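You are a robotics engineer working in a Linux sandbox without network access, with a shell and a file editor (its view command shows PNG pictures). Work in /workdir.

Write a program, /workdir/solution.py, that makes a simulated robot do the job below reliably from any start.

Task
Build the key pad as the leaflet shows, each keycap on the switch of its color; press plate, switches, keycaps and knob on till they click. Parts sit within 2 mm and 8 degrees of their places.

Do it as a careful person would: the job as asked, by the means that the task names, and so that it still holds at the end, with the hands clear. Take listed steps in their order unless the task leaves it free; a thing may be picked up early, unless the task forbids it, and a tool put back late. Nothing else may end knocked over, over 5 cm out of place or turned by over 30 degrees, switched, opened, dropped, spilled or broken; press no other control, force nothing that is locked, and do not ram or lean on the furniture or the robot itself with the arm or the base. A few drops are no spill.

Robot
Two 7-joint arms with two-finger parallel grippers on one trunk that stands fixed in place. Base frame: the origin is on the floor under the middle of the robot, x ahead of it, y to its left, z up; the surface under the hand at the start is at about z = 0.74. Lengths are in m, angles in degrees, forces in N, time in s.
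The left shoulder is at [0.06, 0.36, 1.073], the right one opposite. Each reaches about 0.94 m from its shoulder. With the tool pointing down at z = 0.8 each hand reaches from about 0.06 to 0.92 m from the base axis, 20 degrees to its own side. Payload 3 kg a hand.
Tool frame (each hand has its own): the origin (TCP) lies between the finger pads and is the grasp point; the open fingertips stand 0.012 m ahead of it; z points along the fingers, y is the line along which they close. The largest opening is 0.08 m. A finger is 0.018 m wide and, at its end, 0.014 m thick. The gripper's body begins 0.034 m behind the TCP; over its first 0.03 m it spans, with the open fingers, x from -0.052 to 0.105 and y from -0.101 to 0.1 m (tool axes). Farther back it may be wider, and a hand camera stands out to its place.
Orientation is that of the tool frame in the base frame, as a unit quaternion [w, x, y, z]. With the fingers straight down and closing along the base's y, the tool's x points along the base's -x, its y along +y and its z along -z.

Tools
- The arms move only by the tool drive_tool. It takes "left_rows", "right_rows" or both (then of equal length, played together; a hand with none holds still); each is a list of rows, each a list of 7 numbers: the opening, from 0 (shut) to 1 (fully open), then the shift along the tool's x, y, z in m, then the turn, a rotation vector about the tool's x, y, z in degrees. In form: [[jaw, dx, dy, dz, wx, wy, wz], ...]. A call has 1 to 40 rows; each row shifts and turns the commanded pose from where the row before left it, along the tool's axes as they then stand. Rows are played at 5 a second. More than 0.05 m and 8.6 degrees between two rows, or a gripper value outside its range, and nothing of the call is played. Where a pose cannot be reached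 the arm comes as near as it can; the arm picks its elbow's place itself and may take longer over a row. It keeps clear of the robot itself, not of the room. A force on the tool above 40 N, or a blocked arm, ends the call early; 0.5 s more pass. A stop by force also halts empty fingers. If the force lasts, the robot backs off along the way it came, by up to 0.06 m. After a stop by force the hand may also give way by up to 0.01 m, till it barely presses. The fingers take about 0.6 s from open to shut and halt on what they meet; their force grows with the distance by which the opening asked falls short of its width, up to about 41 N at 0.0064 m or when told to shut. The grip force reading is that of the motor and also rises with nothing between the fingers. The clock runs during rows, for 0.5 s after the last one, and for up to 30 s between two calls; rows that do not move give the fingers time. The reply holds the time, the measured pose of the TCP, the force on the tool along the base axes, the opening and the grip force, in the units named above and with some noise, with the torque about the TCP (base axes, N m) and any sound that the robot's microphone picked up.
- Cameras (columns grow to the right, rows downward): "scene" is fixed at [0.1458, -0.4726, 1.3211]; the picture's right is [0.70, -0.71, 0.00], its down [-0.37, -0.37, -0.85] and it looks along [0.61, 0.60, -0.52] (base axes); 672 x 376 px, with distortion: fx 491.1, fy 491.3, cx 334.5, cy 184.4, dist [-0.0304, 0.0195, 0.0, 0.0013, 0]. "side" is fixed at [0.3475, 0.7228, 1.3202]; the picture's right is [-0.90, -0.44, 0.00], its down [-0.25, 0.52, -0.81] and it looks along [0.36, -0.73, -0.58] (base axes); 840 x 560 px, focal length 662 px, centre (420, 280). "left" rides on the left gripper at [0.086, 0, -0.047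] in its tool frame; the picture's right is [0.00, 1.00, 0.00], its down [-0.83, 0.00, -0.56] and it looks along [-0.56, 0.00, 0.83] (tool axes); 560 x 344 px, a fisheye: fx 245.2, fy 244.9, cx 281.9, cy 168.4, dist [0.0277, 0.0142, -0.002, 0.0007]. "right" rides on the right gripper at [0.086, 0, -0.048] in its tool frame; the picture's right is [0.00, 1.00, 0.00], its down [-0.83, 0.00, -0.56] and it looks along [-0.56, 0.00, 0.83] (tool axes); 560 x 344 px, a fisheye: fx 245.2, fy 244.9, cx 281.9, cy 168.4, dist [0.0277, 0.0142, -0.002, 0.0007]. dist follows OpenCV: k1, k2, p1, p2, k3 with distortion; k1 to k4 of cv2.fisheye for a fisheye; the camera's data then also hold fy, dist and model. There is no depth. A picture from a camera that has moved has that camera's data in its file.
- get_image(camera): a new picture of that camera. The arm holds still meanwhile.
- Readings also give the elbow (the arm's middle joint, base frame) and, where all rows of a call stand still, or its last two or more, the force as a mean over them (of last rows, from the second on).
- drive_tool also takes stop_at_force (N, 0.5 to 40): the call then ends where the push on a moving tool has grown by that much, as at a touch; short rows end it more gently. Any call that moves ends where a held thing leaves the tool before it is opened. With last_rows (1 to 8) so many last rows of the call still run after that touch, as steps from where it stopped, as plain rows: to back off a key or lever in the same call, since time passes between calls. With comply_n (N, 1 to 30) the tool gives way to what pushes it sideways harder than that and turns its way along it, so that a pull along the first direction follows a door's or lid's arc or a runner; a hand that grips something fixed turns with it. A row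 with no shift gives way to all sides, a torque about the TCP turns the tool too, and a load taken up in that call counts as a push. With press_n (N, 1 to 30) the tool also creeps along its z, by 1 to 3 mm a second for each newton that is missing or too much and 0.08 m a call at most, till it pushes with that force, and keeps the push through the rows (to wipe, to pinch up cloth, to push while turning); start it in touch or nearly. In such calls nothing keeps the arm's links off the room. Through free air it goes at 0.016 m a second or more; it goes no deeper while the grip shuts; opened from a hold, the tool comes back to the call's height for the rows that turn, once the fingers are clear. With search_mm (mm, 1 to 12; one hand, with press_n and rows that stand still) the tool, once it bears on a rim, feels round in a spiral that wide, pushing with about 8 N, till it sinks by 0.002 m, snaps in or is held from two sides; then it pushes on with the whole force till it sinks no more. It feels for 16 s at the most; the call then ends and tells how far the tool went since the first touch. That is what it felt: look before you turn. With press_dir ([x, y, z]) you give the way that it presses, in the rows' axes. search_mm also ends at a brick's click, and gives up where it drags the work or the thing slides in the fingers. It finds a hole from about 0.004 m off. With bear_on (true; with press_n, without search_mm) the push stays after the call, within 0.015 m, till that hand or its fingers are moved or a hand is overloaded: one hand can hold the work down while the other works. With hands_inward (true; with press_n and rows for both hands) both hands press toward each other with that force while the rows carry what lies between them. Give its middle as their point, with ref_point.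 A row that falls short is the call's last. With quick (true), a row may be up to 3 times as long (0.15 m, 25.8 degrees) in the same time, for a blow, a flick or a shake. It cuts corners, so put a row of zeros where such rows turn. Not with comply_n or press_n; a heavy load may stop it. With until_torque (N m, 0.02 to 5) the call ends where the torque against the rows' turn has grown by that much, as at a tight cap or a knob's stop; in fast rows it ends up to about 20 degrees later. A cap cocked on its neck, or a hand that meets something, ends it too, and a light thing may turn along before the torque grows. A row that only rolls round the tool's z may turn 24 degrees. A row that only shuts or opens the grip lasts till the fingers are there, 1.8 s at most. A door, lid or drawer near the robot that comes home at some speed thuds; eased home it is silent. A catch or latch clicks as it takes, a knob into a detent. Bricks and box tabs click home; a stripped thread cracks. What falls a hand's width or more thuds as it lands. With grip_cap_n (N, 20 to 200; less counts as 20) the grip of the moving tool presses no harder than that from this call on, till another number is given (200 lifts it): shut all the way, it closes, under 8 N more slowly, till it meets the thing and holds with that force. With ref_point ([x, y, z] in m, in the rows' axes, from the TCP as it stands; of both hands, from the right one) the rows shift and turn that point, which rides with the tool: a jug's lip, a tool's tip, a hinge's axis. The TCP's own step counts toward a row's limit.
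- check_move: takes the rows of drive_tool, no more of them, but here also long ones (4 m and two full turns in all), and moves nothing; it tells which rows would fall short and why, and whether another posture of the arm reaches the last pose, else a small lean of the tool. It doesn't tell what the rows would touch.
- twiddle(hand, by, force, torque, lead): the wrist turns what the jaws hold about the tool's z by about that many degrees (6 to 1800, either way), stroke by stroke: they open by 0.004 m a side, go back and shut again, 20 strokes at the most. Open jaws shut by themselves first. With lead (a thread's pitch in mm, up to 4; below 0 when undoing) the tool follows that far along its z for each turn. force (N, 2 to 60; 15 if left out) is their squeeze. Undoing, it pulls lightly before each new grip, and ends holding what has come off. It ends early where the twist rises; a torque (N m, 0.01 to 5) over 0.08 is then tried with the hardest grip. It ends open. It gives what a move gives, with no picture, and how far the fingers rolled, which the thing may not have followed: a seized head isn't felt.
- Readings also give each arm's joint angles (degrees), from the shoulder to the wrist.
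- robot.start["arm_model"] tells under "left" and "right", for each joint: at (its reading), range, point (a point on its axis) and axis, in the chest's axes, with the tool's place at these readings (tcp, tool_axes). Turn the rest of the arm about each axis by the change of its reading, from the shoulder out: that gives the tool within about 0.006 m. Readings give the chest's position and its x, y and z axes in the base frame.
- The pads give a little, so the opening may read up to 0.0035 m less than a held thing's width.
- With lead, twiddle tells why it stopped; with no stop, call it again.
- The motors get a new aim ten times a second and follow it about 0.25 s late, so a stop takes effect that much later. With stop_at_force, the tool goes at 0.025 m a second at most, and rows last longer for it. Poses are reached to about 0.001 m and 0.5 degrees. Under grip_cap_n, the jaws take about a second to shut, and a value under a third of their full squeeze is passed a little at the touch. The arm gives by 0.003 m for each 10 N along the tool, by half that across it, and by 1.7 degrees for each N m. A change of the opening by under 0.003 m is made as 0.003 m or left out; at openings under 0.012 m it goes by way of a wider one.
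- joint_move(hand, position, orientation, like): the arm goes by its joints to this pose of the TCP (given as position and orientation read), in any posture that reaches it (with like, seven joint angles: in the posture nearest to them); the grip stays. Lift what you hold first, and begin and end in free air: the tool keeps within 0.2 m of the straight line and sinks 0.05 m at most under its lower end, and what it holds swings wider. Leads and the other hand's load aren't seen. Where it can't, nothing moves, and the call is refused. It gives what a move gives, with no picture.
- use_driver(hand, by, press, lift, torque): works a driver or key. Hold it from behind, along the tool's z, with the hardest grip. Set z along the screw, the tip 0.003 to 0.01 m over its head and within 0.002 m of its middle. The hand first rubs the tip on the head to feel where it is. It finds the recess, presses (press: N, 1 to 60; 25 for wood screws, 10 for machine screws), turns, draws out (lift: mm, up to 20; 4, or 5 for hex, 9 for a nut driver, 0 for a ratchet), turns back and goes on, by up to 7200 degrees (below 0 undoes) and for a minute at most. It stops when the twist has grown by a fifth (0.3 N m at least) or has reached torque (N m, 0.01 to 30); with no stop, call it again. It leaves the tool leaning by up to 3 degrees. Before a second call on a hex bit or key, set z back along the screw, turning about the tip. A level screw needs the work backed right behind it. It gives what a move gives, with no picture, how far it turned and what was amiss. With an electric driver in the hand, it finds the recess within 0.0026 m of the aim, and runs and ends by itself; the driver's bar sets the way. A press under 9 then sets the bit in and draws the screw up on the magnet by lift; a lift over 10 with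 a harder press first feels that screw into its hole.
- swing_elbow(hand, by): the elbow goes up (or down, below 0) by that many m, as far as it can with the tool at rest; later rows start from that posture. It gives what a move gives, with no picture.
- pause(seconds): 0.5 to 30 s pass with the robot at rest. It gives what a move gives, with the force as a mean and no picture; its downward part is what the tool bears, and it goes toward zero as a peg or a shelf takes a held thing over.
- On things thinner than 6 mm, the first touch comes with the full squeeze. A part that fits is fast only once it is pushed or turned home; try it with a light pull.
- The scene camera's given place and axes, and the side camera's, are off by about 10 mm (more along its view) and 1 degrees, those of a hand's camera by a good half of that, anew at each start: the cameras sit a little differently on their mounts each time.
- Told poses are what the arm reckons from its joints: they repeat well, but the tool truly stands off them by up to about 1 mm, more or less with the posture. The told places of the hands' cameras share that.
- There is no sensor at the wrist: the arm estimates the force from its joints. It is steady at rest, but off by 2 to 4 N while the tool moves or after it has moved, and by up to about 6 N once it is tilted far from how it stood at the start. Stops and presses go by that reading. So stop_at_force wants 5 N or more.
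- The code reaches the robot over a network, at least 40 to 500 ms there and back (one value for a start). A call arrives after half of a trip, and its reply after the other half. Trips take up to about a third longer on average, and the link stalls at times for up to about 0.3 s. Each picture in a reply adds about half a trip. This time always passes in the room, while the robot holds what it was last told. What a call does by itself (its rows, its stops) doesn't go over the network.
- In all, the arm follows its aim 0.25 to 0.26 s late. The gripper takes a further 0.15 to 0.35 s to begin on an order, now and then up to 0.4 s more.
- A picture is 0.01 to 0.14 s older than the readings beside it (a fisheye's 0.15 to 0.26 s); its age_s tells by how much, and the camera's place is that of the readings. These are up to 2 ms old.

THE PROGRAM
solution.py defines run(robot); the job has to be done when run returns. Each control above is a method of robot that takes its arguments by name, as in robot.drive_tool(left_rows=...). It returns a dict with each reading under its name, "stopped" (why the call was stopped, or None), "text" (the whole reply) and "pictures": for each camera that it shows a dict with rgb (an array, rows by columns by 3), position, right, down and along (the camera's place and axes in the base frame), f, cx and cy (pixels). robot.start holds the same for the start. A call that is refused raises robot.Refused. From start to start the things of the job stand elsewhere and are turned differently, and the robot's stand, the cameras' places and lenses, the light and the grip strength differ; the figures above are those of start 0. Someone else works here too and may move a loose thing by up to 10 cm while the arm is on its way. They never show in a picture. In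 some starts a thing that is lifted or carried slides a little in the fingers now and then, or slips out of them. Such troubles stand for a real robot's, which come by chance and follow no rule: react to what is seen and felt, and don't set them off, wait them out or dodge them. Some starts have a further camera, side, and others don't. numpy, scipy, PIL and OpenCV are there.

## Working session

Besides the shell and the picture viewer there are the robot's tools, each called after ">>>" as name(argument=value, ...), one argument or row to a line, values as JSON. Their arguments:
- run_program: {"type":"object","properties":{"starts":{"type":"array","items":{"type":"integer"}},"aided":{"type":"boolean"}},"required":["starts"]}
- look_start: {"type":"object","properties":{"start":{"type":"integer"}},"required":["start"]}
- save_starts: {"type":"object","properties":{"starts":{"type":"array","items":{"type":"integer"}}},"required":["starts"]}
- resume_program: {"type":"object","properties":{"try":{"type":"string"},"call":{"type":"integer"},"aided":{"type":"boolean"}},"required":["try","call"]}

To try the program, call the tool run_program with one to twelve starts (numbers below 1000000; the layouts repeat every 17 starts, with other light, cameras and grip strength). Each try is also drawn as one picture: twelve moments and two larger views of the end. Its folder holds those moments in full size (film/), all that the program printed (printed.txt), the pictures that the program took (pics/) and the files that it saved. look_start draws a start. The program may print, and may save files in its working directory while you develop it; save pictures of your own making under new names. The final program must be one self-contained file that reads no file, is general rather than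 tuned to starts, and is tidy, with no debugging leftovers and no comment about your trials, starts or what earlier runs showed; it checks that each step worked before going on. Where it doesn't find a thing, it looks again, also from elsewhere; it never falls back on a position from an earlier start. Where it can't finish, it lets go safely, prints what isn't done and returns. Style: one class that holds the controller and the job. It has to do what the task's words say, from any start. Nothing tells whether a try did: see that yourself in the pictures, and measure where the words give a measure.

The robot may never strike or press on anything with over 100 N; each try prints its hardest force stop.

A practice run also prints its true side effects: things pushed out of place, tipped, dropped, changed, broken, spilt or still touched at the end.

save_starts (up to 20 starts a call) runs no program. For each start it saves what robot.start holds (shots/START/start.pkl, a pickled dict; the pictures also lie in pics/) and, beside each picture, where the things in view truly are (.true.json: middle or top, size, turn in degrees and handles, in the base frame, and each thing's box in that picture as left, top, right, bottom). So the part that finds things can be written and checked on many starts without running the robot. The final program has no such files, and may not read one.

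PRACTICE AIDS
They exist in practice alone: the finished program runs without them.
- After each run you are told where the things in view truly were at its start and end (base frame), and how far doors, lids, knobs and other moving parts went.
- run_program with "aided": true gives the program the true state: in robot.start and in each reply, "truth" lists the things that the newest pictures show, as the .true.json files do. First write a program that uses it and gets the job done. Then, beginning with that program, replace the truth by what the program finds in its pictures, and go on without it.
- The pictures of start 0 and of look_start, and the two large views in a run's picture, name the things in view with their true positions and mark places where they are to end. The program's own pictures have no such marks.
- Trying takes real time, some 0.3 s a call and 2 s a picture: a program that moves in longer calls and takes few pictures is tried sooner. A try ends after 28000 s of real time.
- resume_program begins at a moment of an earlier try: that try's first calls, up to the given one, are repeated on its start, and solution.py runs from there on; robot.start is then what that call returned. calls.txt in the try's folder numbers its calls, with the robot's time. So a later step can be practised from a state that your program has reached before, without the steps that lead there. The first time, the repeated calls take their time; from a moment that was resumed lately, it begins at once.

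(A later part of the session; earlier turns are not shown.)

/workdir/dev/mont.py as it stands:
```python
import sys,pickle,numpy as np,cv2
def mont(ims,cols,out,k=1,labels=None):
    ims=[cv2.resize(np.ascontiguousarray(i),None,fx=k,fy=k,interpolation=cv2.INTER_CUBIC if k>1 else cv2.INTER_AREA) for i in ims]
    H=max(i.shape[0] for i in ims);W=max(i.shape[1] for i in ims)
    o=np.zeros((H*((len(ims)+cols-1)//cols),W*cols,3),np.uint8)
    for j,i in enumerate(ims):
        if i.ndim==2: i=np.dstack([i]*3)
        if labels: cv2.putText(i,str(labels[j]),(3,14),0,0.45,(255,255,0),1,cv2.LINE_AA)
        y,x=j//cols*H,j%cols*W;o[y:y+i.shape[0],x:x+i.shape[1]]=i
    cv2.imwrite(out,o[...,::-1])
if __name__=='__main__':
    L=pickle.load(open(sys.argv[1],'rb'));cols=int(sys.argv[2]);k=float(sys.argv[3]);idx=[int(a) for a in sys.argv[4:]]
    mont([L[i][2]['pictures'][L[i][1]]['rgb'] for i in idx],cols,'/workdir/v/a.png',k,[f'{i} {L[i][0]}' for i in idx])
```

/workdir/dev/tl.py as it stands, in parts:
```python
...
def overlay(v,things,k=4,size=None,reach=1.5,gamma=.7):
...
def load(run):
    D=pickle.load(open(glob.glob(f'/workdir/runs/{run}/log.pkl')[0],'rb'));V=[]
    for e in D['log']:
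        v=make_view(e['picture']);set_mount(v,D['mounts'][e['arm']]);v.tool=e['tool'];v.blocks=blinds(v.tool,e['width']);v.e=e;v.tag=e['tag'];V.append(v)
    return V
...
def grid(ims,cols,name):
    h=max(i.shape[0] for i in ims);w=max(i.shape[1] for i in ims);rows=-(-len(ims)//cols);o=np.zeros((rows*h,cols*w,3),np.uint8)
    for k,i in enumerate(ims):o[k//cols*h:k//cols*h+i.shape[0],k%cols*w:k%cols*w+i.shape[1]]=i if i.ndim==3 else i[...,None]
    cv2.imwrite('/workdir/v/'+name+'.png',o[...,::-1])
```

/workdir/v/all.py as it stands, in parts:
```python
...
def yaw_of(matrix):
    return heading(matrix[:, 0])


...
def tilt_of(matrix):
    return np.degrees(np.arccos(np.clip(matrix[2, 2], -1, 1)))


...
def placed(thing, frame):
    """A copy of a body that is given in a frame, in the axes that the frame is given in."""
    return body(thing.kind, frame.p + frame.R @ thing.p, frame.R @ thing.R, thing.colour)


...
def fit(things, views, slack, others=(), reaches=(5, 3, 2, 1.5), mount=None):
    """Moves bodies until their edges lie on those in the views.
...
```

View /workdir/v/a.png

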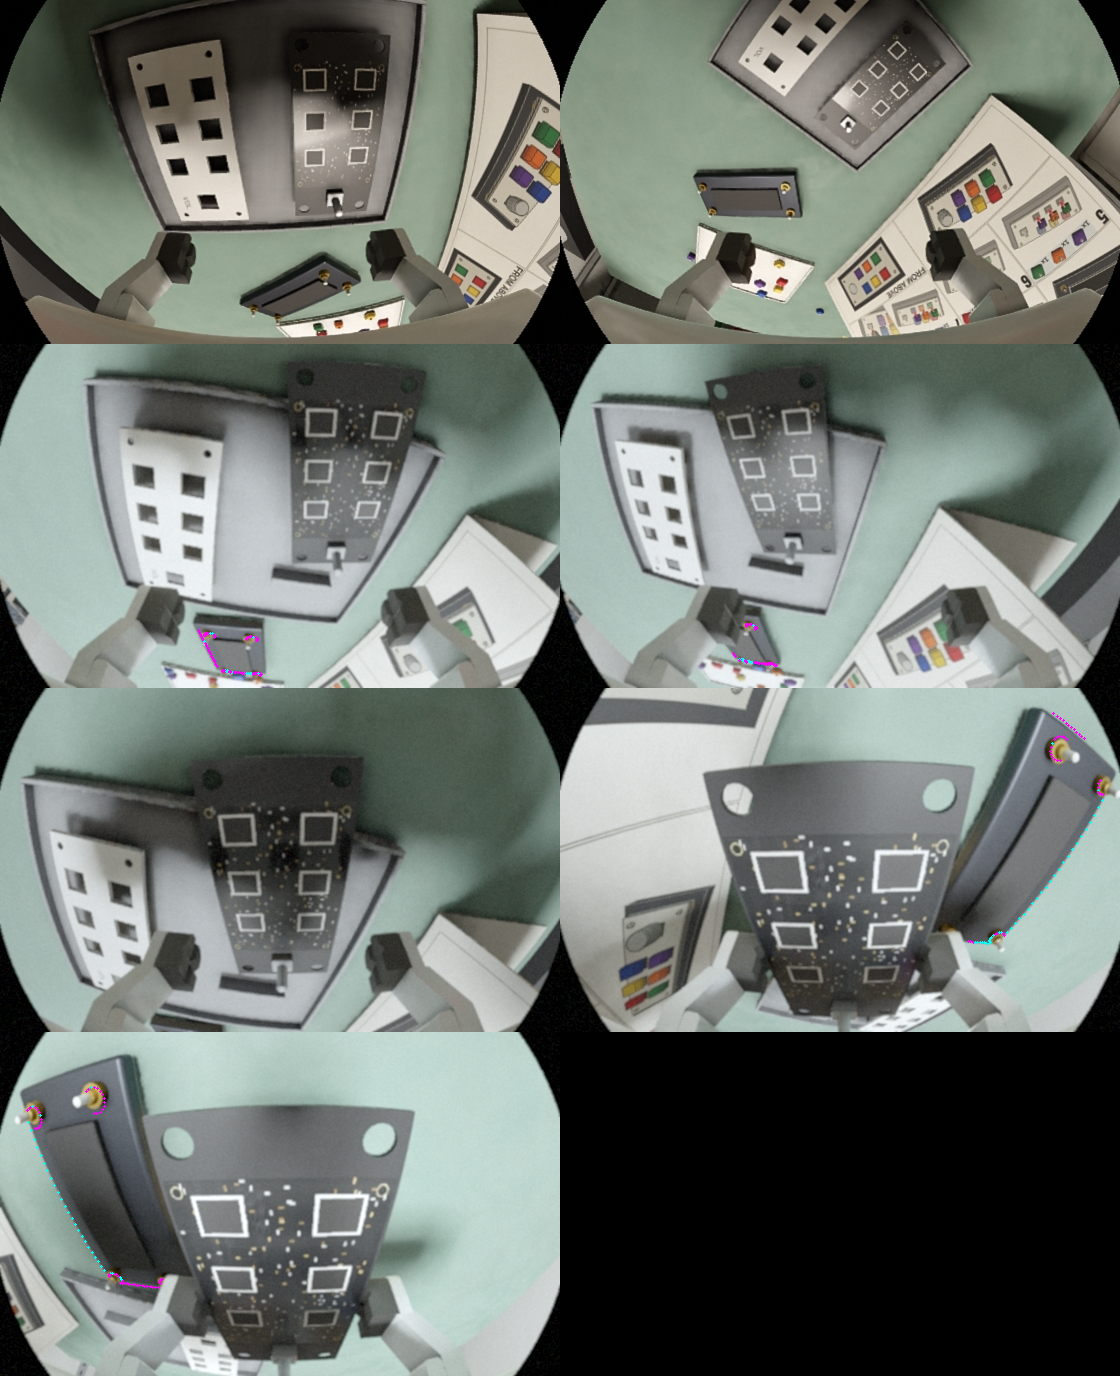

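```bash
cd /workdir/dev && sed -n '1,22p' ../runs/023_start5/trace.txt | cut -c1-170 | grep -v ' \. r'; python3 - <<'E'
from tl import *
V=load('023_start5');ims=[]
for i in (6,7,15,16):
    v=V[i];b=copy(V[16].e['things']['base']);oth=[placed(v.e['held'],v.tool)] if v.e['held'] else []
    for sl in ((3,3,3,3,3,2),(3,3,3,.1,.1,2)):
        c=copy(b);fit([c],[v],sl,oth,(8,5,3,2,1.5));print(i,c.p*1e3,yaw_of(c.R),tilt_of(c.R),c.score,c.edges)
    r=v.e['readings'];print('   ',r['right_joint angles'],r['right_elbow'],v.e['picture'].get('age_s'))
    ims.append(overlay(v,c,2,220))
grid(ims,2,'a')
E
```

```text
   0    0     0 > survey []
   1    0     8   . l 6 [ 449.5  449.9 1100.1] F [ 1.1  1.3 -0.5] w80.0  
   1    0     8 > calibrate [plate]
   3    1    11   < match plate <plate [ 694.89 -265.65  763.69] y90.3 t0.8 s1.00>  (0.3s)
  13    6    28 < calibrate   <plate [ 704.31 -264.62  757.81] y89.3 t0.2 s1.00> mount [ 1.95  3.36 10.19] [-0.5  -1.06  0.44] (1.0s)
  13    6    28 > locate [base, 26.73]
  15    7    33   < match base <base [647.11 -74.37 738.77] y100.2 t0.3 s0.87>  (0.2s)
  17    8    35   < track base True <base [646.94 -74.28 738.56] y100.3 t0.2 s0.88> (0.0s)
  17    8    35 < locate   <base [646.94 -74.28 738.56] y100.3 t0.2 s0.88> (0.3s)
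  17    8    35 > read_leaflet []
  19    9    41   < track leaflet True <leaflet [ 502.5  -105.06  740.01] y88.6 t0.0 s0.98> (0.0s)
  19    9    41 < plan_grip board <grip right sq1 c2.1 o66.0 [ 599.  -318.   763.7] y104 l0>  (0.0s)
  19    9    41 < plan_grip plate <grip right sq1 c0.4 o66.0 [ 704.29 -264.63  764.11] y89 l0>  (0.0s)
6 [647.102 -74.37  738.778] -79.84115928470872 0.311048852450623 0.8582677165354331 109
6 [647.149 -74.416 738.75 ] -79.6602307200907 0.2545471931191858 0.84251968503937 107
    [15.1, 38.3, 9.2, 101.9, -9.0, 40.5, 2.5] [0.307, -0.279, 1.271] 0.256
7 [646.62  -74.299 738.665] -79.61900938174144 0.21891017040016825 0.9603174603174603 121
7 [646.569 -74.317 738.726] -79.62228438832759 0.26078801138554464 0.9365079365079365 118
    [20.2, 39.3, 9.7, 100.3, -9.6, 41.1, 8.1] [0.302, -0.2559, 1.266] 0.25
15 [647.331 -75.336 738.628] -79.58553830823661 0.43743543852591504 0.891566265060241 74
15 [647.356 -75.332 738.6  ] -79.62378918648065 0.38961049718881796 0.891566265060241 74
    [32.9, 27.3, -7.2, 125.9, 7.7, 27.2, 84.2] [0.2489, -0.251, 1.3159] 0.263
16 [646.392 -73.289 738.244] -79.70956718262487 0.18119697206705068 0.9065420560747663 97
16 [646.317 -73.304 738.152] -79.66559706821691 0.34713903383685074 0.897196261682243 96
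    [30.2, 55.7, -9.8, 73.3, 10.1, 51.5, 97.8] [0.3318, -0.218, 1.1841] 0.263
```

View /workdir/v/a.png

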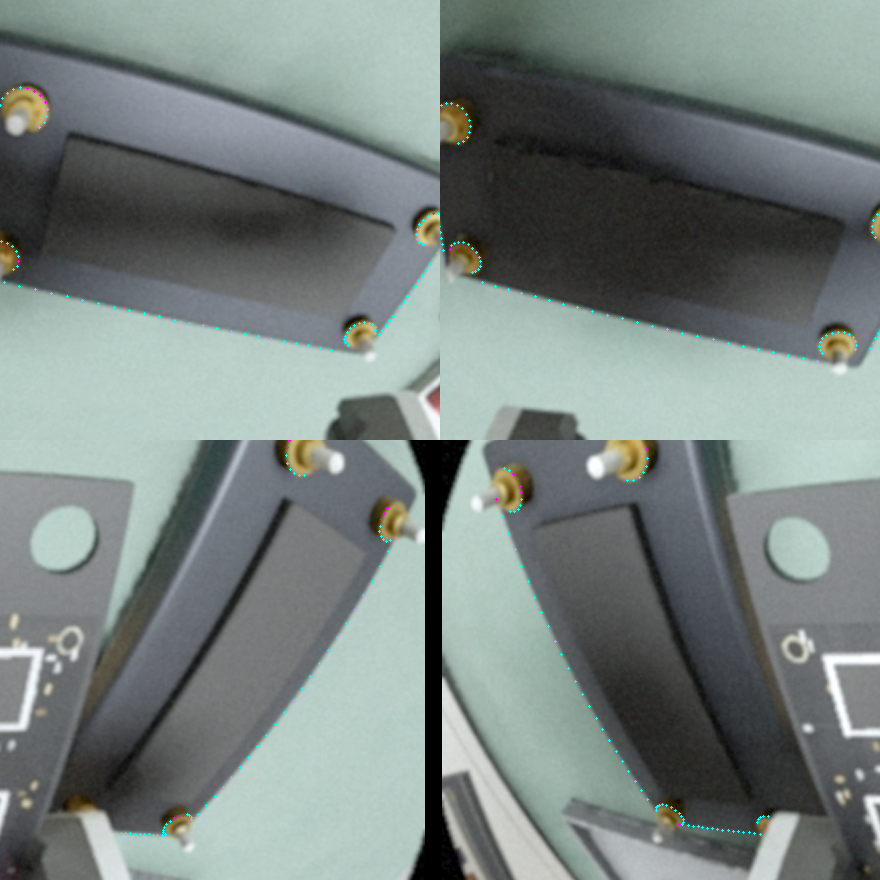

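```bash
cd /workdir && cat mk.sh && wc -l src/* dev/*
```

```text
#!/bin/bash
# mk.sh [dev files]: builds solution.py from src (+ dev files)
cd /workdir; if [ $# -gt 0 ]; then cat src/[a-y]_*.py dev/logged.py "$@" > solution.py; else cat src/[a-z]_*.py > solution.py; fi; python3 -m py_compile solution.py && wc -l solution.py
   455 src/a_geom.py
    89 src/b_search.py
   120 src/c_parts.py
   134 src/d_space.py
   125 src/e_move.py
   205 src/f_look.py
   229 src/g_grasp.py
    60 src/h_job.py
     4 src/z_run.py
    46 dev/ba.py
    27 dev/ba2.py
    39 dev/ba3.py
    27 dev/cam.py
    16 dev/fake.py
    33 dev/fit0.py
    16 dev/lf.py
    66 dev/logged.py
    13 dev/mont.py
    67 dev/shape.py
    29 dev/shape2.py
    24 dev/sp.py
    13 dev/t_cal.py
    13 dev/t_cal2.py
    22 dev/t_col.py
    15 dev/t_hand.py
     6 dev/t_ik.py
    10 dev/t_mask.py
    14 dev/t_parts.py
    10 dev/t_parts2.py
    12 dev/t_plan.py
    10 dev/t_search.py
     9 dev/t_search2.py
     7 dev/t_tray.py
    65 dev/tl.py
    28 dev/x1.py
    11 dev/x10.py
    17 dev/x11.py
    11 dev/x12.py
     7 dev/x13.py
    16 dev/x14.py
     6 dev/x15.py
    18 dev/x16.py
    14 dev/x17.py
    22 dev/x18.py
    41 dev/x2.py
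     5 dev/x20.py
    32 dev/x3.py
    35 dev/x4.py
    19 dev/x5.py
    46 dev/x6.py
    28 dev/x7.py
    35 dev/x8.py
    25 dev/x8h.py
    11 dev/x9.py
    66 dev/x_base.py
    45 dev/xlib.py
  2568 total
```

```bash
cd /workdir && cat src/a_geom.py
```

```text
"""Builds the key pad: circuit board, plate, six switches, six keycaps and the knob.

Lengths are in metres; angles are in degrees unless they are parts of a rotation vector.
A body's frame has z up and its origin in the middle of its underside; for the board and
the plate it lies in the top face, with x toward the knob.
"""
from copy import copy
from itertools import product
from types import SimpleNamespace as Record

import cv2
import numpy as np
from scipy.signal import fftconvolve
from scipy.spatial.transform import Rotation

MM = 1e-3
UP = np.array([0.0, 0.0, 1.0])
TOOL_DOWN = np.diag([-1.0, 1.0, -1.0])

# The kit.
KEYS = np.array([[x, y, 0] for y in (15, -15) for x in (-39, -13, 13)]) * MM
SHAFT = np.array([46, 0, 0]) * MM
POSTS = np.array([[x, y, 0] for x in (-59, 59) for y in (-22, 22)]) * MM
# Stacked tapers: (width at the foot, width at the top, z of the foot, z of the top), in mm.
TAPERS = {"switch": [(15.6, 15.6, 5.0, 6.0), (14.8, 12.4, 6.0, 11.0)],
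          "keycap": [(18.0, 18.0, 0.0, 5.0), (18.0, 14.5, 5.0, 9.9)]}
# The switch's black housing and its white stem, likewise.
HOUSING, STEM = (12.6, 13.8, 0.0, 5.0), (4.4, 4.4, 11.0, 15.0)
HEART = {"switch": 8 * MM, "keycap": 5 * MM, "knob": 8.2 * MM}
# The colours: lowest hue, highest hue, least saturation.
HUES = {"red": (-25, 11, 0.22), "orange": (11, 35, 0.31), "yellow": (35, 75, 0.31), "green": (100, 165, 0.28),
        "blue": (200, 248, 0.18), "purple": (248, 315, 0.14)}
BASE_SHAPE = [146.0, 73.9, 14.5, 5.7, 11.3, 17.8]
KNOB_SHAPE = [10.3, 16.0, 10.4]
TRAY_SHAPE = [209.2, 179.2, 9.2]
TABLE = 0.74
LEAFLET_LEAN = np.radians(30)

# Where to look for things: the middle of the table, the span round it and the step.
ROOM = (np.array([0.68, 0, TABLE]), (0.36, 0.6), 3 * MM)
LEVELS = {"leaflet": 0, "base": 0, "board": 15 * MM, "plate": 19 * MM}

# For each kind of part, in mm: its width between the fingers; the z of its widest place; how far
# beyond that the fingertips may go when it is to be fitted; the z of its seat over the base's
# underside; how high over the seat it is clear of it; and how high over it it has found its way in.
FITS = {kind: Record(width=width * MM, waist=waist * MM, depths=np.array(depths) * MM, seat=seat * MM,
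                     clear=clear * MM, caught=caught * MM)
        for kind, width, waist, depths, seat, clear, caught in (
            ("board", 58, -1, (3.6, 2.6, 1.6, 0.8), 20, 15, 1.7),
            ("plate", 58, -1.5, (4.5, 3.5, 2.5, 1.2), 25, 11, 3.2),
            ("switch", 15.6, 5.5, (-0.9,), 20, 7.5, 2.9),
            ("keycap", 18, 3.5, (0.3,), 31.6, 7, 2.6),
            ("knob", 20.8, 8, (2.0, 0.0, -3.0), 29, 14.5, 11.0))}

# The robot: fingertips beyond the TCP, widest opening, longest span from shoulder to wrist.
TIP = 12.3 * MM
OPENING = 0.08
STRETCH = 0.702
LEANS = (-22, 42)
PARK = np.array([0.45, 0.45, 1.1])


# ---------------------------------------------------------------------------- geometry

def rot(axis, degrees):
    return Rotation.from_euler(axis, degrees, degrees=True).as_matrix()


def turn(vector):
    return Rotation.from_rotvec(vector).as_matrix()


def turn_of(matrix):
    return Rotation.from_matrix(matrix).as_rotvec()


def yaw_of(matrix):
    return heading(matrix[:, 0])


def heading(way):
    return np.degrees(np.arctan2(way[1], way[0]))


def tilt_of(matrix):
    return np.degrees(np.arccos(np.clip(matrix[2, 2], -1, 1)))


def wrap(degrees, period=360):
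    return (degrees + period / 2) % period - period / 2


def norm(v):
    return np.linalg.norm(v, axis=-1)


def unit(v):
    return v / (norm(v)[..., None] + 1e-12)


def body(kind, p, R=np.eye(3), colour=None):
    """A thing with a pose. Its load is what is fixed to it, given in its frame."""
    return Record(kind=kind, p=np.array(p, float), R=np.array(R, float), colour=colour, score=0.0, edges=0, load=[],
                  name=f"{colour} {kind}" if colour else kind)


def placed(thing, frame):
    """A copy of a body that is given in a frame, in the axes that the frame is given in."""
    return body(thing.kind, frame.p + frame.R @ thing.p, frame.R @ thing.R, thing.colour)


def relative(thing, frame):
    """A copy of a body, given in a frame."""
    return body(thing.kind, (thing.p - frame.p) @ frame.R, frame.R.T @ thing.R, thing.colour)


def raised(pose, height):
    return body(pose.kind, pose.p + height * UP, pose.R, pose.colour)


def with_load(thing):
    return [thing] + [placed(part, thing) for part in thing.load]


def slab(x, y, z0, z1, at=(0, 0)):
    return (at[0] - x, at[1] - y, z0), (at[0] + x, at[1] + y, z1)


# The boxes (mm) that a body fills.
BULK = {"table": [slab(1500, 1500, -100, 0)],
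        "tray": [slab(104.6, 89.6, 0, 4)] + [slab(2.3, 89.6, 0, 9.2, (s * 102.3, 0)) for s in (-1, 1)]
                + [slab(104.6, 2.3, 0, 9.2, (0, s * 87.3)) for s in (-1, 1)],
        "base": [slab(73, 37, 0, 14.5)] + [slab(3, 3, 14.5, 29, post / MM) for post in POSTS],
        "board": [slab(66, 29, -2, 0), slab(7, 7, 0, 7, SHAFT / MM), slab(3, 3, 7, 21, SHAFT / MM)],
        "plate": [slab(66, 29, -3, 0)],
        "switch": [slab(7.8, 7.8, 0, 11), slab(2.2, 2.2, 11, 15)],
        "keycap": [slab(9, 9, 0, 9.9)],
        "knob": [slab(10.2, 10.2, 0, 16.5)]}


def box(frame, low, high):
    """A box given by two corners (mm) in a frame: its middle, its axes and its half sizes."""
    low, high = np.array(low) * MM, np.array(high) * MM
    return frame.p + frame.R @ ((low + high) / 2), frame.R, np.abs(high - low) / 2


def boxes_of(*things):
    boxes = []
    for thing in things:
        if thing.kind == "leaflet":
            sheet = body("sheet", thing.p, thing.R @ turn([-LEAFLET_LEAN, 0, 0]))
            boxes += [box(sheet, (-215, -4, 0), (215, 10, 300)), box(sheet, (-215, 0, 0), (215, 110, 200))]
        else:
            boxes += [box(thing, *corners) for corners in BULK[thing.kind]]
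    return boxes


def stack(boxes):
    return tuple(np.array(column) for column in zip(*boxes))


def hidden(eye, points, boxes):
    """Which points the boxes hide from the eye; a box that is only grazed hides nothing."""
    if not boxes:
        return np.zeros(len(points), bool)
    middles, R, half = stack(boxes)
    half = half - 0.5 * MM
    start, way = ((eye - middles)[:, None] @ R), (points - eye) @ R + 1e-12
    a, b = (-half[:, None] - start) / way, (half[:, None] - start) / way
    enter, leave = np.minimum(a, b).max(2), np.maximum(a, b).min(2)
    return ((enter < leave) & (enter < 0.985) & (leave > 0)).any(0)


def blinds(tool, opening):
    """The boxes of the gripper that stand in its camera's view."""
    g = opening / 2 / MM
    return [box(tool, *slab(33, 102, -100, -33))] + [
        box(tool, (-w, s * (g + a), z0), (w, s * (g + b), z1)) for s in (-1, 1)
        for w, a, b, z0, z1 in ((10.5, 0, 15.5, -8.5, 13.5), (12.5, 5.5, 32, -40, -6))]


# ---------------------------------------------------------------------------- cameras

def make_view(picture):
    """A picture with its camera; 'light' is the picture in linear brightness."""
    u, _, vt = np.linalg.svd(np.array([picture["right"], picture["down"], picture["along"]], float).T)
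    rgb = np.asarray(picture["rgb"], np.float32) / 255
    view = Record(told_p=np.array(picture["position"], float), told_R=u @ vt, rgb=rgb,
                  f=np.array([picture["f"], picture.get("fy", picture["f"])]),
                  c=np.array([picture["cx"], picture["cy"]]),
                  k=np.array(picture.get("dist", np.zeros(5)), float),
                  fisheye=picture.get("model") == "fisheye",
                  light=cv2.GaussianBlur(rgb ** 2.2, (0, 0), 0.6), blocks=[], features={})
    set_mount(view, np.zeros(6))
    return view


def set_mount(view, mount):
    """Corrects the camera's told place by a shift and a turn in its own axes."""
    view.p = view.told_p + view.told_R @ mount[:3]
    view.R = view.told_R @ turn(mount[3:])


def project(view, points):
    q = (np.asarray(points) - view.p) @ view.R
    k = view.k
    if view.fisheye:
        r = np.hypot(q[..., 0], q[..., 1]) + 1e-12
        t = np.arctan2(r, q[..., 2])
        s = t * t
        flat = q[..., :2] * (t * (1 + s * (k[0] + s * (k[1] + s * (k[2] + s * k[3])))) / r)[..., None]
    else:
        depth = np.maximum(q[..., 2], 1e-3)
        x, y = np.clip(q[..., 0] / depth, -2, 2), np.clip(q[..., 1] / depth, -2, 2)
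        s = x * x + y * y
        g = np.maximum(1 + s * (k[0] + s * (k[1] + s * k[4])), 0.8)
        flat = np.stack([x * g + 2 * k[2] * x * y + k[3] * (s + 2 * x * x),
                         y * g + k[2] * (s + 2 * y * y) + 2 * k[3] * x * y], -1)
    return flat * view.f + view.c


def in_picture(view, uv, margin=4):
    rows, cols = view.rgb.shape[:2]
    ok = (uv[..., 0] > margin) & (uv[..., 0] < cols - margin) & (uv[..., 1] > margin) & (uv[..., 1] < rows - margin)
    if view.fisheye:
        ok &= norm((uv - view.c) / view.f) < 1.12 - margin / view.f[0]
    return ok


def sample(image, uv):
    """The image's values at an array of pixel positions, rows by columns by 2."""
    return cv2.remap(image, uv.astype(np.float32), None, cv2.INTER_CUBIC, borderMode=cv2.BORDER_REPLICATE)


# ---------------------------------------------------------------------------- fitting edges

def square(middle, width, depth, z, count, share=0.7):
    """Points along the sides of a level rectangle (mm), with their outward normals."""
    points, normals = [], []
    for n, a, b in (((1, 0), width, depth), ((-1, 0), width, depth), ((0, 1), depth, width), ((0, -1), depth, width)):
        along = np.linspace(-share, share, count)[:, None] * b / 2 * np.array([-n[1], n[0], 0])
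        points.append(middle + (along + np.array([n[0] * a / 2, n[1] * a / 2, z])) * MM)
        normals.append(np.tile([n[0], n[1], 0.0], (count, 1)))
    return np.vstack(points), np.vstack(normals)


def ring(middle, radius, z, count):
    a = np.arange(count) * 2 * np.pi / count
    normals = np.c_[np.cos(a), np.sin(a), 0 * a]
    return middle + (radius * normals + z * UP) * MM, normals


def join(pieces):
    return tuple(np.concatenate(column) for column in zip(*pieces))


def level_edges(points, normals, keep=slice(None)):
    """Level edges as (points, tangents, the way out of the body)."""
    return points[keep], np.cross(UP, normals)[keep], normals[keep]


def taper_corners(foot, top, z0, z1):
    signs = np.array([[1, -1], [1, 1], [-1, 1], [-1, -1]]) / 2
    return np.r_[np.c_[signs * foot, [z0] * 4], np.c_[signs * top, [z1] * 4]] * MM


def taper_outline(eye, corners, count=7):
    """The edges of a square taper that lie on its outline as seen from the eye."""
    low, high = corners[:4], corners[4:]
    sides = unit(np.cross(np.roll(low, -1, 0) - low, high - low))
    edges = []
    for i in range(4):
        j = (i + 1) % 4
        edges += [(low[i], low[j], sides[i], -UP), (high[i], high[j], sides[i], UP),
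                  (low[j], high[j], sides[i], sides[j])]
    pieces = [(np.zeros((0, 3)),) * 3]
    for a, b, n1, n2 in edges:
        if (n1 @ (eye - a) > 0) != (n2 @ (eye - a) > 0) and norm(b - a) > 2.5 * MM:
            steps = np.linspace(0.15, 0.85, count) if norm(b - a) > 9 * MM else np.linspace(0.3, 0.7, 3)
            points = a + steps[:, None] * (b - a)
            pieces.append((points, np.tile(unit(b - a), (len(steps), 1)), np.tile(n1 + n2, (len(steps), 1))))
    return join(pieces)


def edges_of(thing, view):
    """The edges of a body that a view shows well, by cue: {cue: (points, tangents, ways out)}."""
    eye = (view.p - thing.p) @ thing.R

    def away(points, normals):
        return ((eye - points) * normals).sum(1) < 0

    if thing.kind == "plate":
        filled = [part.p for part in thing.load if part.kind != "board"]
        holes = [square(middle, size, size, 0, 4, 0.6) for middle, size in zip([*KEYS, SHAFT], [14.3] * 6 + [14.7])
                 if all(norm((middle - p)[:2]) > 5 * MM for p in filled)]
        points, normals = join([square(0 * UP, 132, 58, 0, 20, 0.9)] + [(p, -n) for p, n in holes])
        return {"bright": level_edges(points, normals, away(points, normals))}
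    if thing.kind == "board":
        middles = KEYS * [0.996, 0.994, 0] - [0.15 * MM, 0, 0]
        return {"line": level_edges(*join([square(k, 11.93, 11.93, 0.4, 4, 0.6) for k in middles]))}
    if thing.kind == "base":
        length, width, height, fillet, flange, level = BASE_SHAPE
        points, normals = square(0 * UP, length - 2 * fillet, width - 2 * fillet, height - fillet, 24, 0.85)
        beyond = away(points, normals)
        graze = np.cross(np.cross(UP, normals), points - eye)
        points = points + unit(graze) * np.sign((graze * normals).sum(1))[:, None] * fillet * MM
        rings, out = join([ring(post, flange / 2, level, 20) for post in POSTS])
        behind = (unit((rings - eye) * [1, 1, 0]) * out).sum(1) > 0.6
        return {"dark": level_edges(points, normals, beyond),
                "brass": level_edges(rings, out, ~behind)}
    if thing.kind == "tray":
        points, normals = square(0 * UP, *TRAY_SHAPE, 24, 0.88)
        return {"grey": level_edges(points, normals, away(points, normals))}
    if thing.kind == "leaflet":
        points, normals = square(np.array([0, 148.5, 0]) * MM, 420, 297, 0, 40, 0.96)
        sheet = turn([np.pi / 2 - LEAFLET_LEAN, 0, 0]).T
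        return {"grey": tuple(column @ sheet for column in level_edges(points, normals, points[:, 1] < 0.1))}
    if thing.kind == "knob":
        radius, height, side = KNOB_SHAPE
        rim = level_edges(*ring(0 * UP, radius, height if eye[2] > HEART["knob"] else 0.5, 40))
        pieces, reach = [tuple(column[away(rim[0], rim[2])] for column in rim)], np.hypot(*eye[:2])
        if reach > 2 * side * MM:
            for sign in (-1, 1):
                a = np.arctan2(eye[1], eye[0]) + sign * np.arccos(side * MM / reach)
                out = np.tile([np.cos(a), np.sin(a), 0], (6, 1))
                pieces.append(((out * side + np.outer(np.linspace(4, 14, 6), UP)) * MM, np.tile(UP, (6, 1)), out))
        return {"any": join(pieces)}
    tapers = [taper_corners(*taper) for taper in TAPERS[thing.kind]]
    hulls = [cv2.convexHull(project(view, corners @ thing.R.T + thing.p).astype(np.float32)) for corners in tapers]
    pieces, frame = [], body("frame", 0 * UP)
    for corners, other in zip(tapers, hulls[::-1]):
        edges = taper_outline(eye, corners)
        uv = project(view, edges[0] @ thing.R.T + thing.p)
        keep = np.array([cv2.pointPolygonTest(other, (float(u), float(v)), True) < 0.1 for u, v in uv], bool)
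        if thing.kind == "switch":
            keep &= ~hidden(eye, edges[0], [box(frame, *slab(3.7, 3.7, 10, 16.5)), box(frame, *slab(7.6, 7.6, -1, 5))])
        pieces.append(tuple(column[keep] for column in edges))
    return {"colour": join(pieces)}


def painted(view, colour):
    """The saturation of those pixels that have the hue of a colour."""
    if colour not in view.features:
        hue, vivid, value = cv2.split(cv2.cvtColor(cv2.GaussianBlur(view.rgb, (0, 0), 0.7), cv2.COLOR_RGB2HSV))
        low, high, _ = HUES[colour]
        view.features[colour] = ((hue - low) % 360 < high - low) * np.maximum(vivid - 0.012 / (value + 1e-3), 0)
    return view.features[colour]


def inner_colour(thing, view):
    """The colour that a switch or keycap has in a view, as a unit vector."""
    z = TAPERS[thing.kind][-1][3]
    points = np.vstack([ring(0 * UP, 5, z, 12)[0], ring(0 * UP, 6, z - 4, 12)[0]])
    uv = project(view, points @ thing.R.T + thing.p)[None]
    weights = np.maximum(sample(painted(view, thing.colour), uv)[0], 0.01) ** 2
    return unit(weights @ unit(np.maximum(sample(view.light, uv)[0], 1e-5)))


def find_edges(view, uv, normals, cue, reach, colour=None):
    """Searches along each normal for the edge; gives its offset (px) and how clear it is (0 to 1)."""
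    steps = np.arange(-reach - 2.5, reach + 2.51, 0.25)
    across = np.c_[-normals[:, 1], normals[:, 0]][:, None]
    line = uv[:, None] + steps[None, :, None] * normals[:, None]
    light = np.maximum(sum(sample(view.light, line + o * across) for o in (-0.9, 0, 0.9)) / 3, 0)
    if cue == "colour" and reach <= 2:
        value = np.einsum("nsc,nc->ns", light, unit(light[:, 2:9].mean(1) - light[:, -9:-2].mean(1)))
    elif cue in ("colour", "brass"):
        light = np.sqrt(light)
        colour = unit(np.sqrt([1.0, 0.45, 0.06] if cue == "brass" else colour))
        outside = unit(light[:, -5:].mean(1) + 0.05)
        apart = colour - outside * (outside @ colour)[:, None]
        value = np.einsum("nsc,nc->ns", light, apart / np.maximum(norm(apart), 0.15)[:, None])
    elif cue == "grey":
        value = light[..., 0] - light[..., 1] * (light[:, -5:, 0].sum(1) / (light[:, -5:, 1].sum(1) + 1e-6))[:, None]
        if reach > 2:
            value *= light[..., 1].mean(1, keepdims=True) / (light[..., 1] + 0.01)
    else:
        value = light.mean(2)
    if cue == "line":
        strength = value[:, 10:-10] - (value[:, :-20] + value[:, 20:]) / 2
    else:
        strength = (value[:, :-8] - value[:, 8:])[:, 6:-6]
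        strength = {"dark": -strength, "any": np.abs(strength)}.get(cue, strength)
    offsets, rows = steps[10:-10], np.arange(len(uv))
    best = np.clip((strength * (1 - 0.4 * (offsets / reach) ** 2)).argmax(1), 1, len(offsets) - 2)
    for _ in range(3):
        best = np.clip(best + (strength[rows, best + 1] > strength[rows, best]).astype(int)
                       - (strength[rows, best - 1] > strength[rows, best]), 1, len(offsets) - 2)
    a, b, c = (strength[rows, best + d] for d in (-1, 0, 1))
    shift = np.clip(0.5 * (a - c) / np.minimum(a - 2 * b + c, -1e-9), -1, 1)
    level = light.mean(2)[rows, best + 10]
    clear = np.clip(b / ({"any": 0.12, "grey": 0.1, "colour": 0.2, "brass": 0.2}.get(cue, 0.3) * level + 0.003) - 0.15, 0, 1)
    return offsets[best] + 0.25 * shift, clear * (b >= np.maximum(a, c))


def observe(thing, view, reach, others=()):
    """Matches the edges of a body and its small load in a view: (points of the body, normals, pixels, weights)."""
    pieces = [(np.zeros((0, 3)), np.zeros((0, 2)), np.zeros((0, 2)), np.zeros(0))]
    parts = with_load(thing)
    for part in [thing] + [part for part in parts[1:] if part.kind in TAPERS]:
        blocks = view.blocks + boxes_of(*(other for other in [*parts, *others] if other is not part))
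        for cue, (points, tangents, ways) in edges_of(part, view).items():
            world = points @ part.R.T + part.p
            uv = project(view, world)
            keep = in_picture(view, uv) & ~hidden(view.p, world, blocks)
            if not keep.any():
                continue
            world, uv = world[keep], uv[keep]
            tangents = project(view, world + tangents[keep] @ part.R.T * 1e-4) - uv
            normals = unit(np.c_[tangents[:, 1], -tangents[:, 0]])
            normals *= np.sign(((project(view, world + ways[keep] @ part.R.T * 1e-4) - uv) * normals).sum(1))[:, None]
            colour = inner_colour(part, view) if cue == "colour" else None
            offsets, clear = find_edges(view, uv, normals, cue, reach, colour)
            pieces.append(((world - thing.p) @ thing.R, normals, uv + offsets[:, None] * normals, clear))
    return join(pieces)


def fit(things, views, slack, others=(), reaches=(5, 3, 2, 1.5), mount=None):
    """Moves bodies until their edges lie on those in the views.

    slack says how far the first poses may be off: x, y, z in mm, then degrees about these
    axes. The others may hide edges. A mount that is given is refined along with the poses.
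    Each body gets a score: the share of its visible edges that were found where they belong.
    """
    own = np.r_[np.array(slack[:3]) * MM, np.radians(slack[3:])]
    sigma = np.r_[np.tile(own, len(things)), np.r_[[8 * MM] * 3, [0.015] * 3] * (mount is not None)] + 1e-7
    total = np.r_[np.zeros(6 * len(things)), np.zeros(6) if mount is None else mount]
    for reach in reaches:
        matches = [(i, view, observe(thing, view, reach, others)) for i, thing in enumerate(things) for view in views]
        for _ in range(4):
            hessian, slope = np.diag(sigma ** -2), total / sigma ** 2
            found, seen = np.zeros(len(things)), np.zeros(len(things))
            for i, view, (points, normals, pixels, clear) in matches:
                arms = points @ things[i].R.T
                world = arms + things[i].p
                uv, *near = project(view, world + 1e-5 * np.eye(4, 3, -1)[:, None])
                error = ((uv - pixels) * normals).sum(1)
                pull = ((near - uv) * normals).sum(2).T * 1e5
                rows = np.zeros((len(error), len(total)))
                rows[:, 6 * i:6 * i + 6] = np.c_[pull, np.cross(arms, pull)]
                rows[:, -6:] = -np.c_[pull @ view.told_R, np.cross(world - view.p, pull) @ view.R]
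                weight = clear / (1 + (error / (0.3 * reach)) ** 2) / (0.35 * reach) ** 2
                hessian += rows.T @ (rows * weight[:, None])
                slope += rows.T @ (weight * error)
                found[i] += ((np.abs(error) < 0.8) & (clear > 0.2)).sum()
                seen[i] += len(error)
            step = -sigma * np.linalg.solve(hessian * np.outer(sigma, sigma), slope * sigma)
            total += step
            for i, (thing, change) in enumerate(zip(things, step[:-6].reshape(-1, 6))):
                thing.p, thing.R = thing.p + change[:3], turn(change[3:]) @ thing.R
                thing.score, thing.edges = found[i] / max(seen[i], 8), int(found[i])
            if mount is not None:
                mount[:] = total[-6:]
                for view in views:
                    set_mount(view, mount)
```

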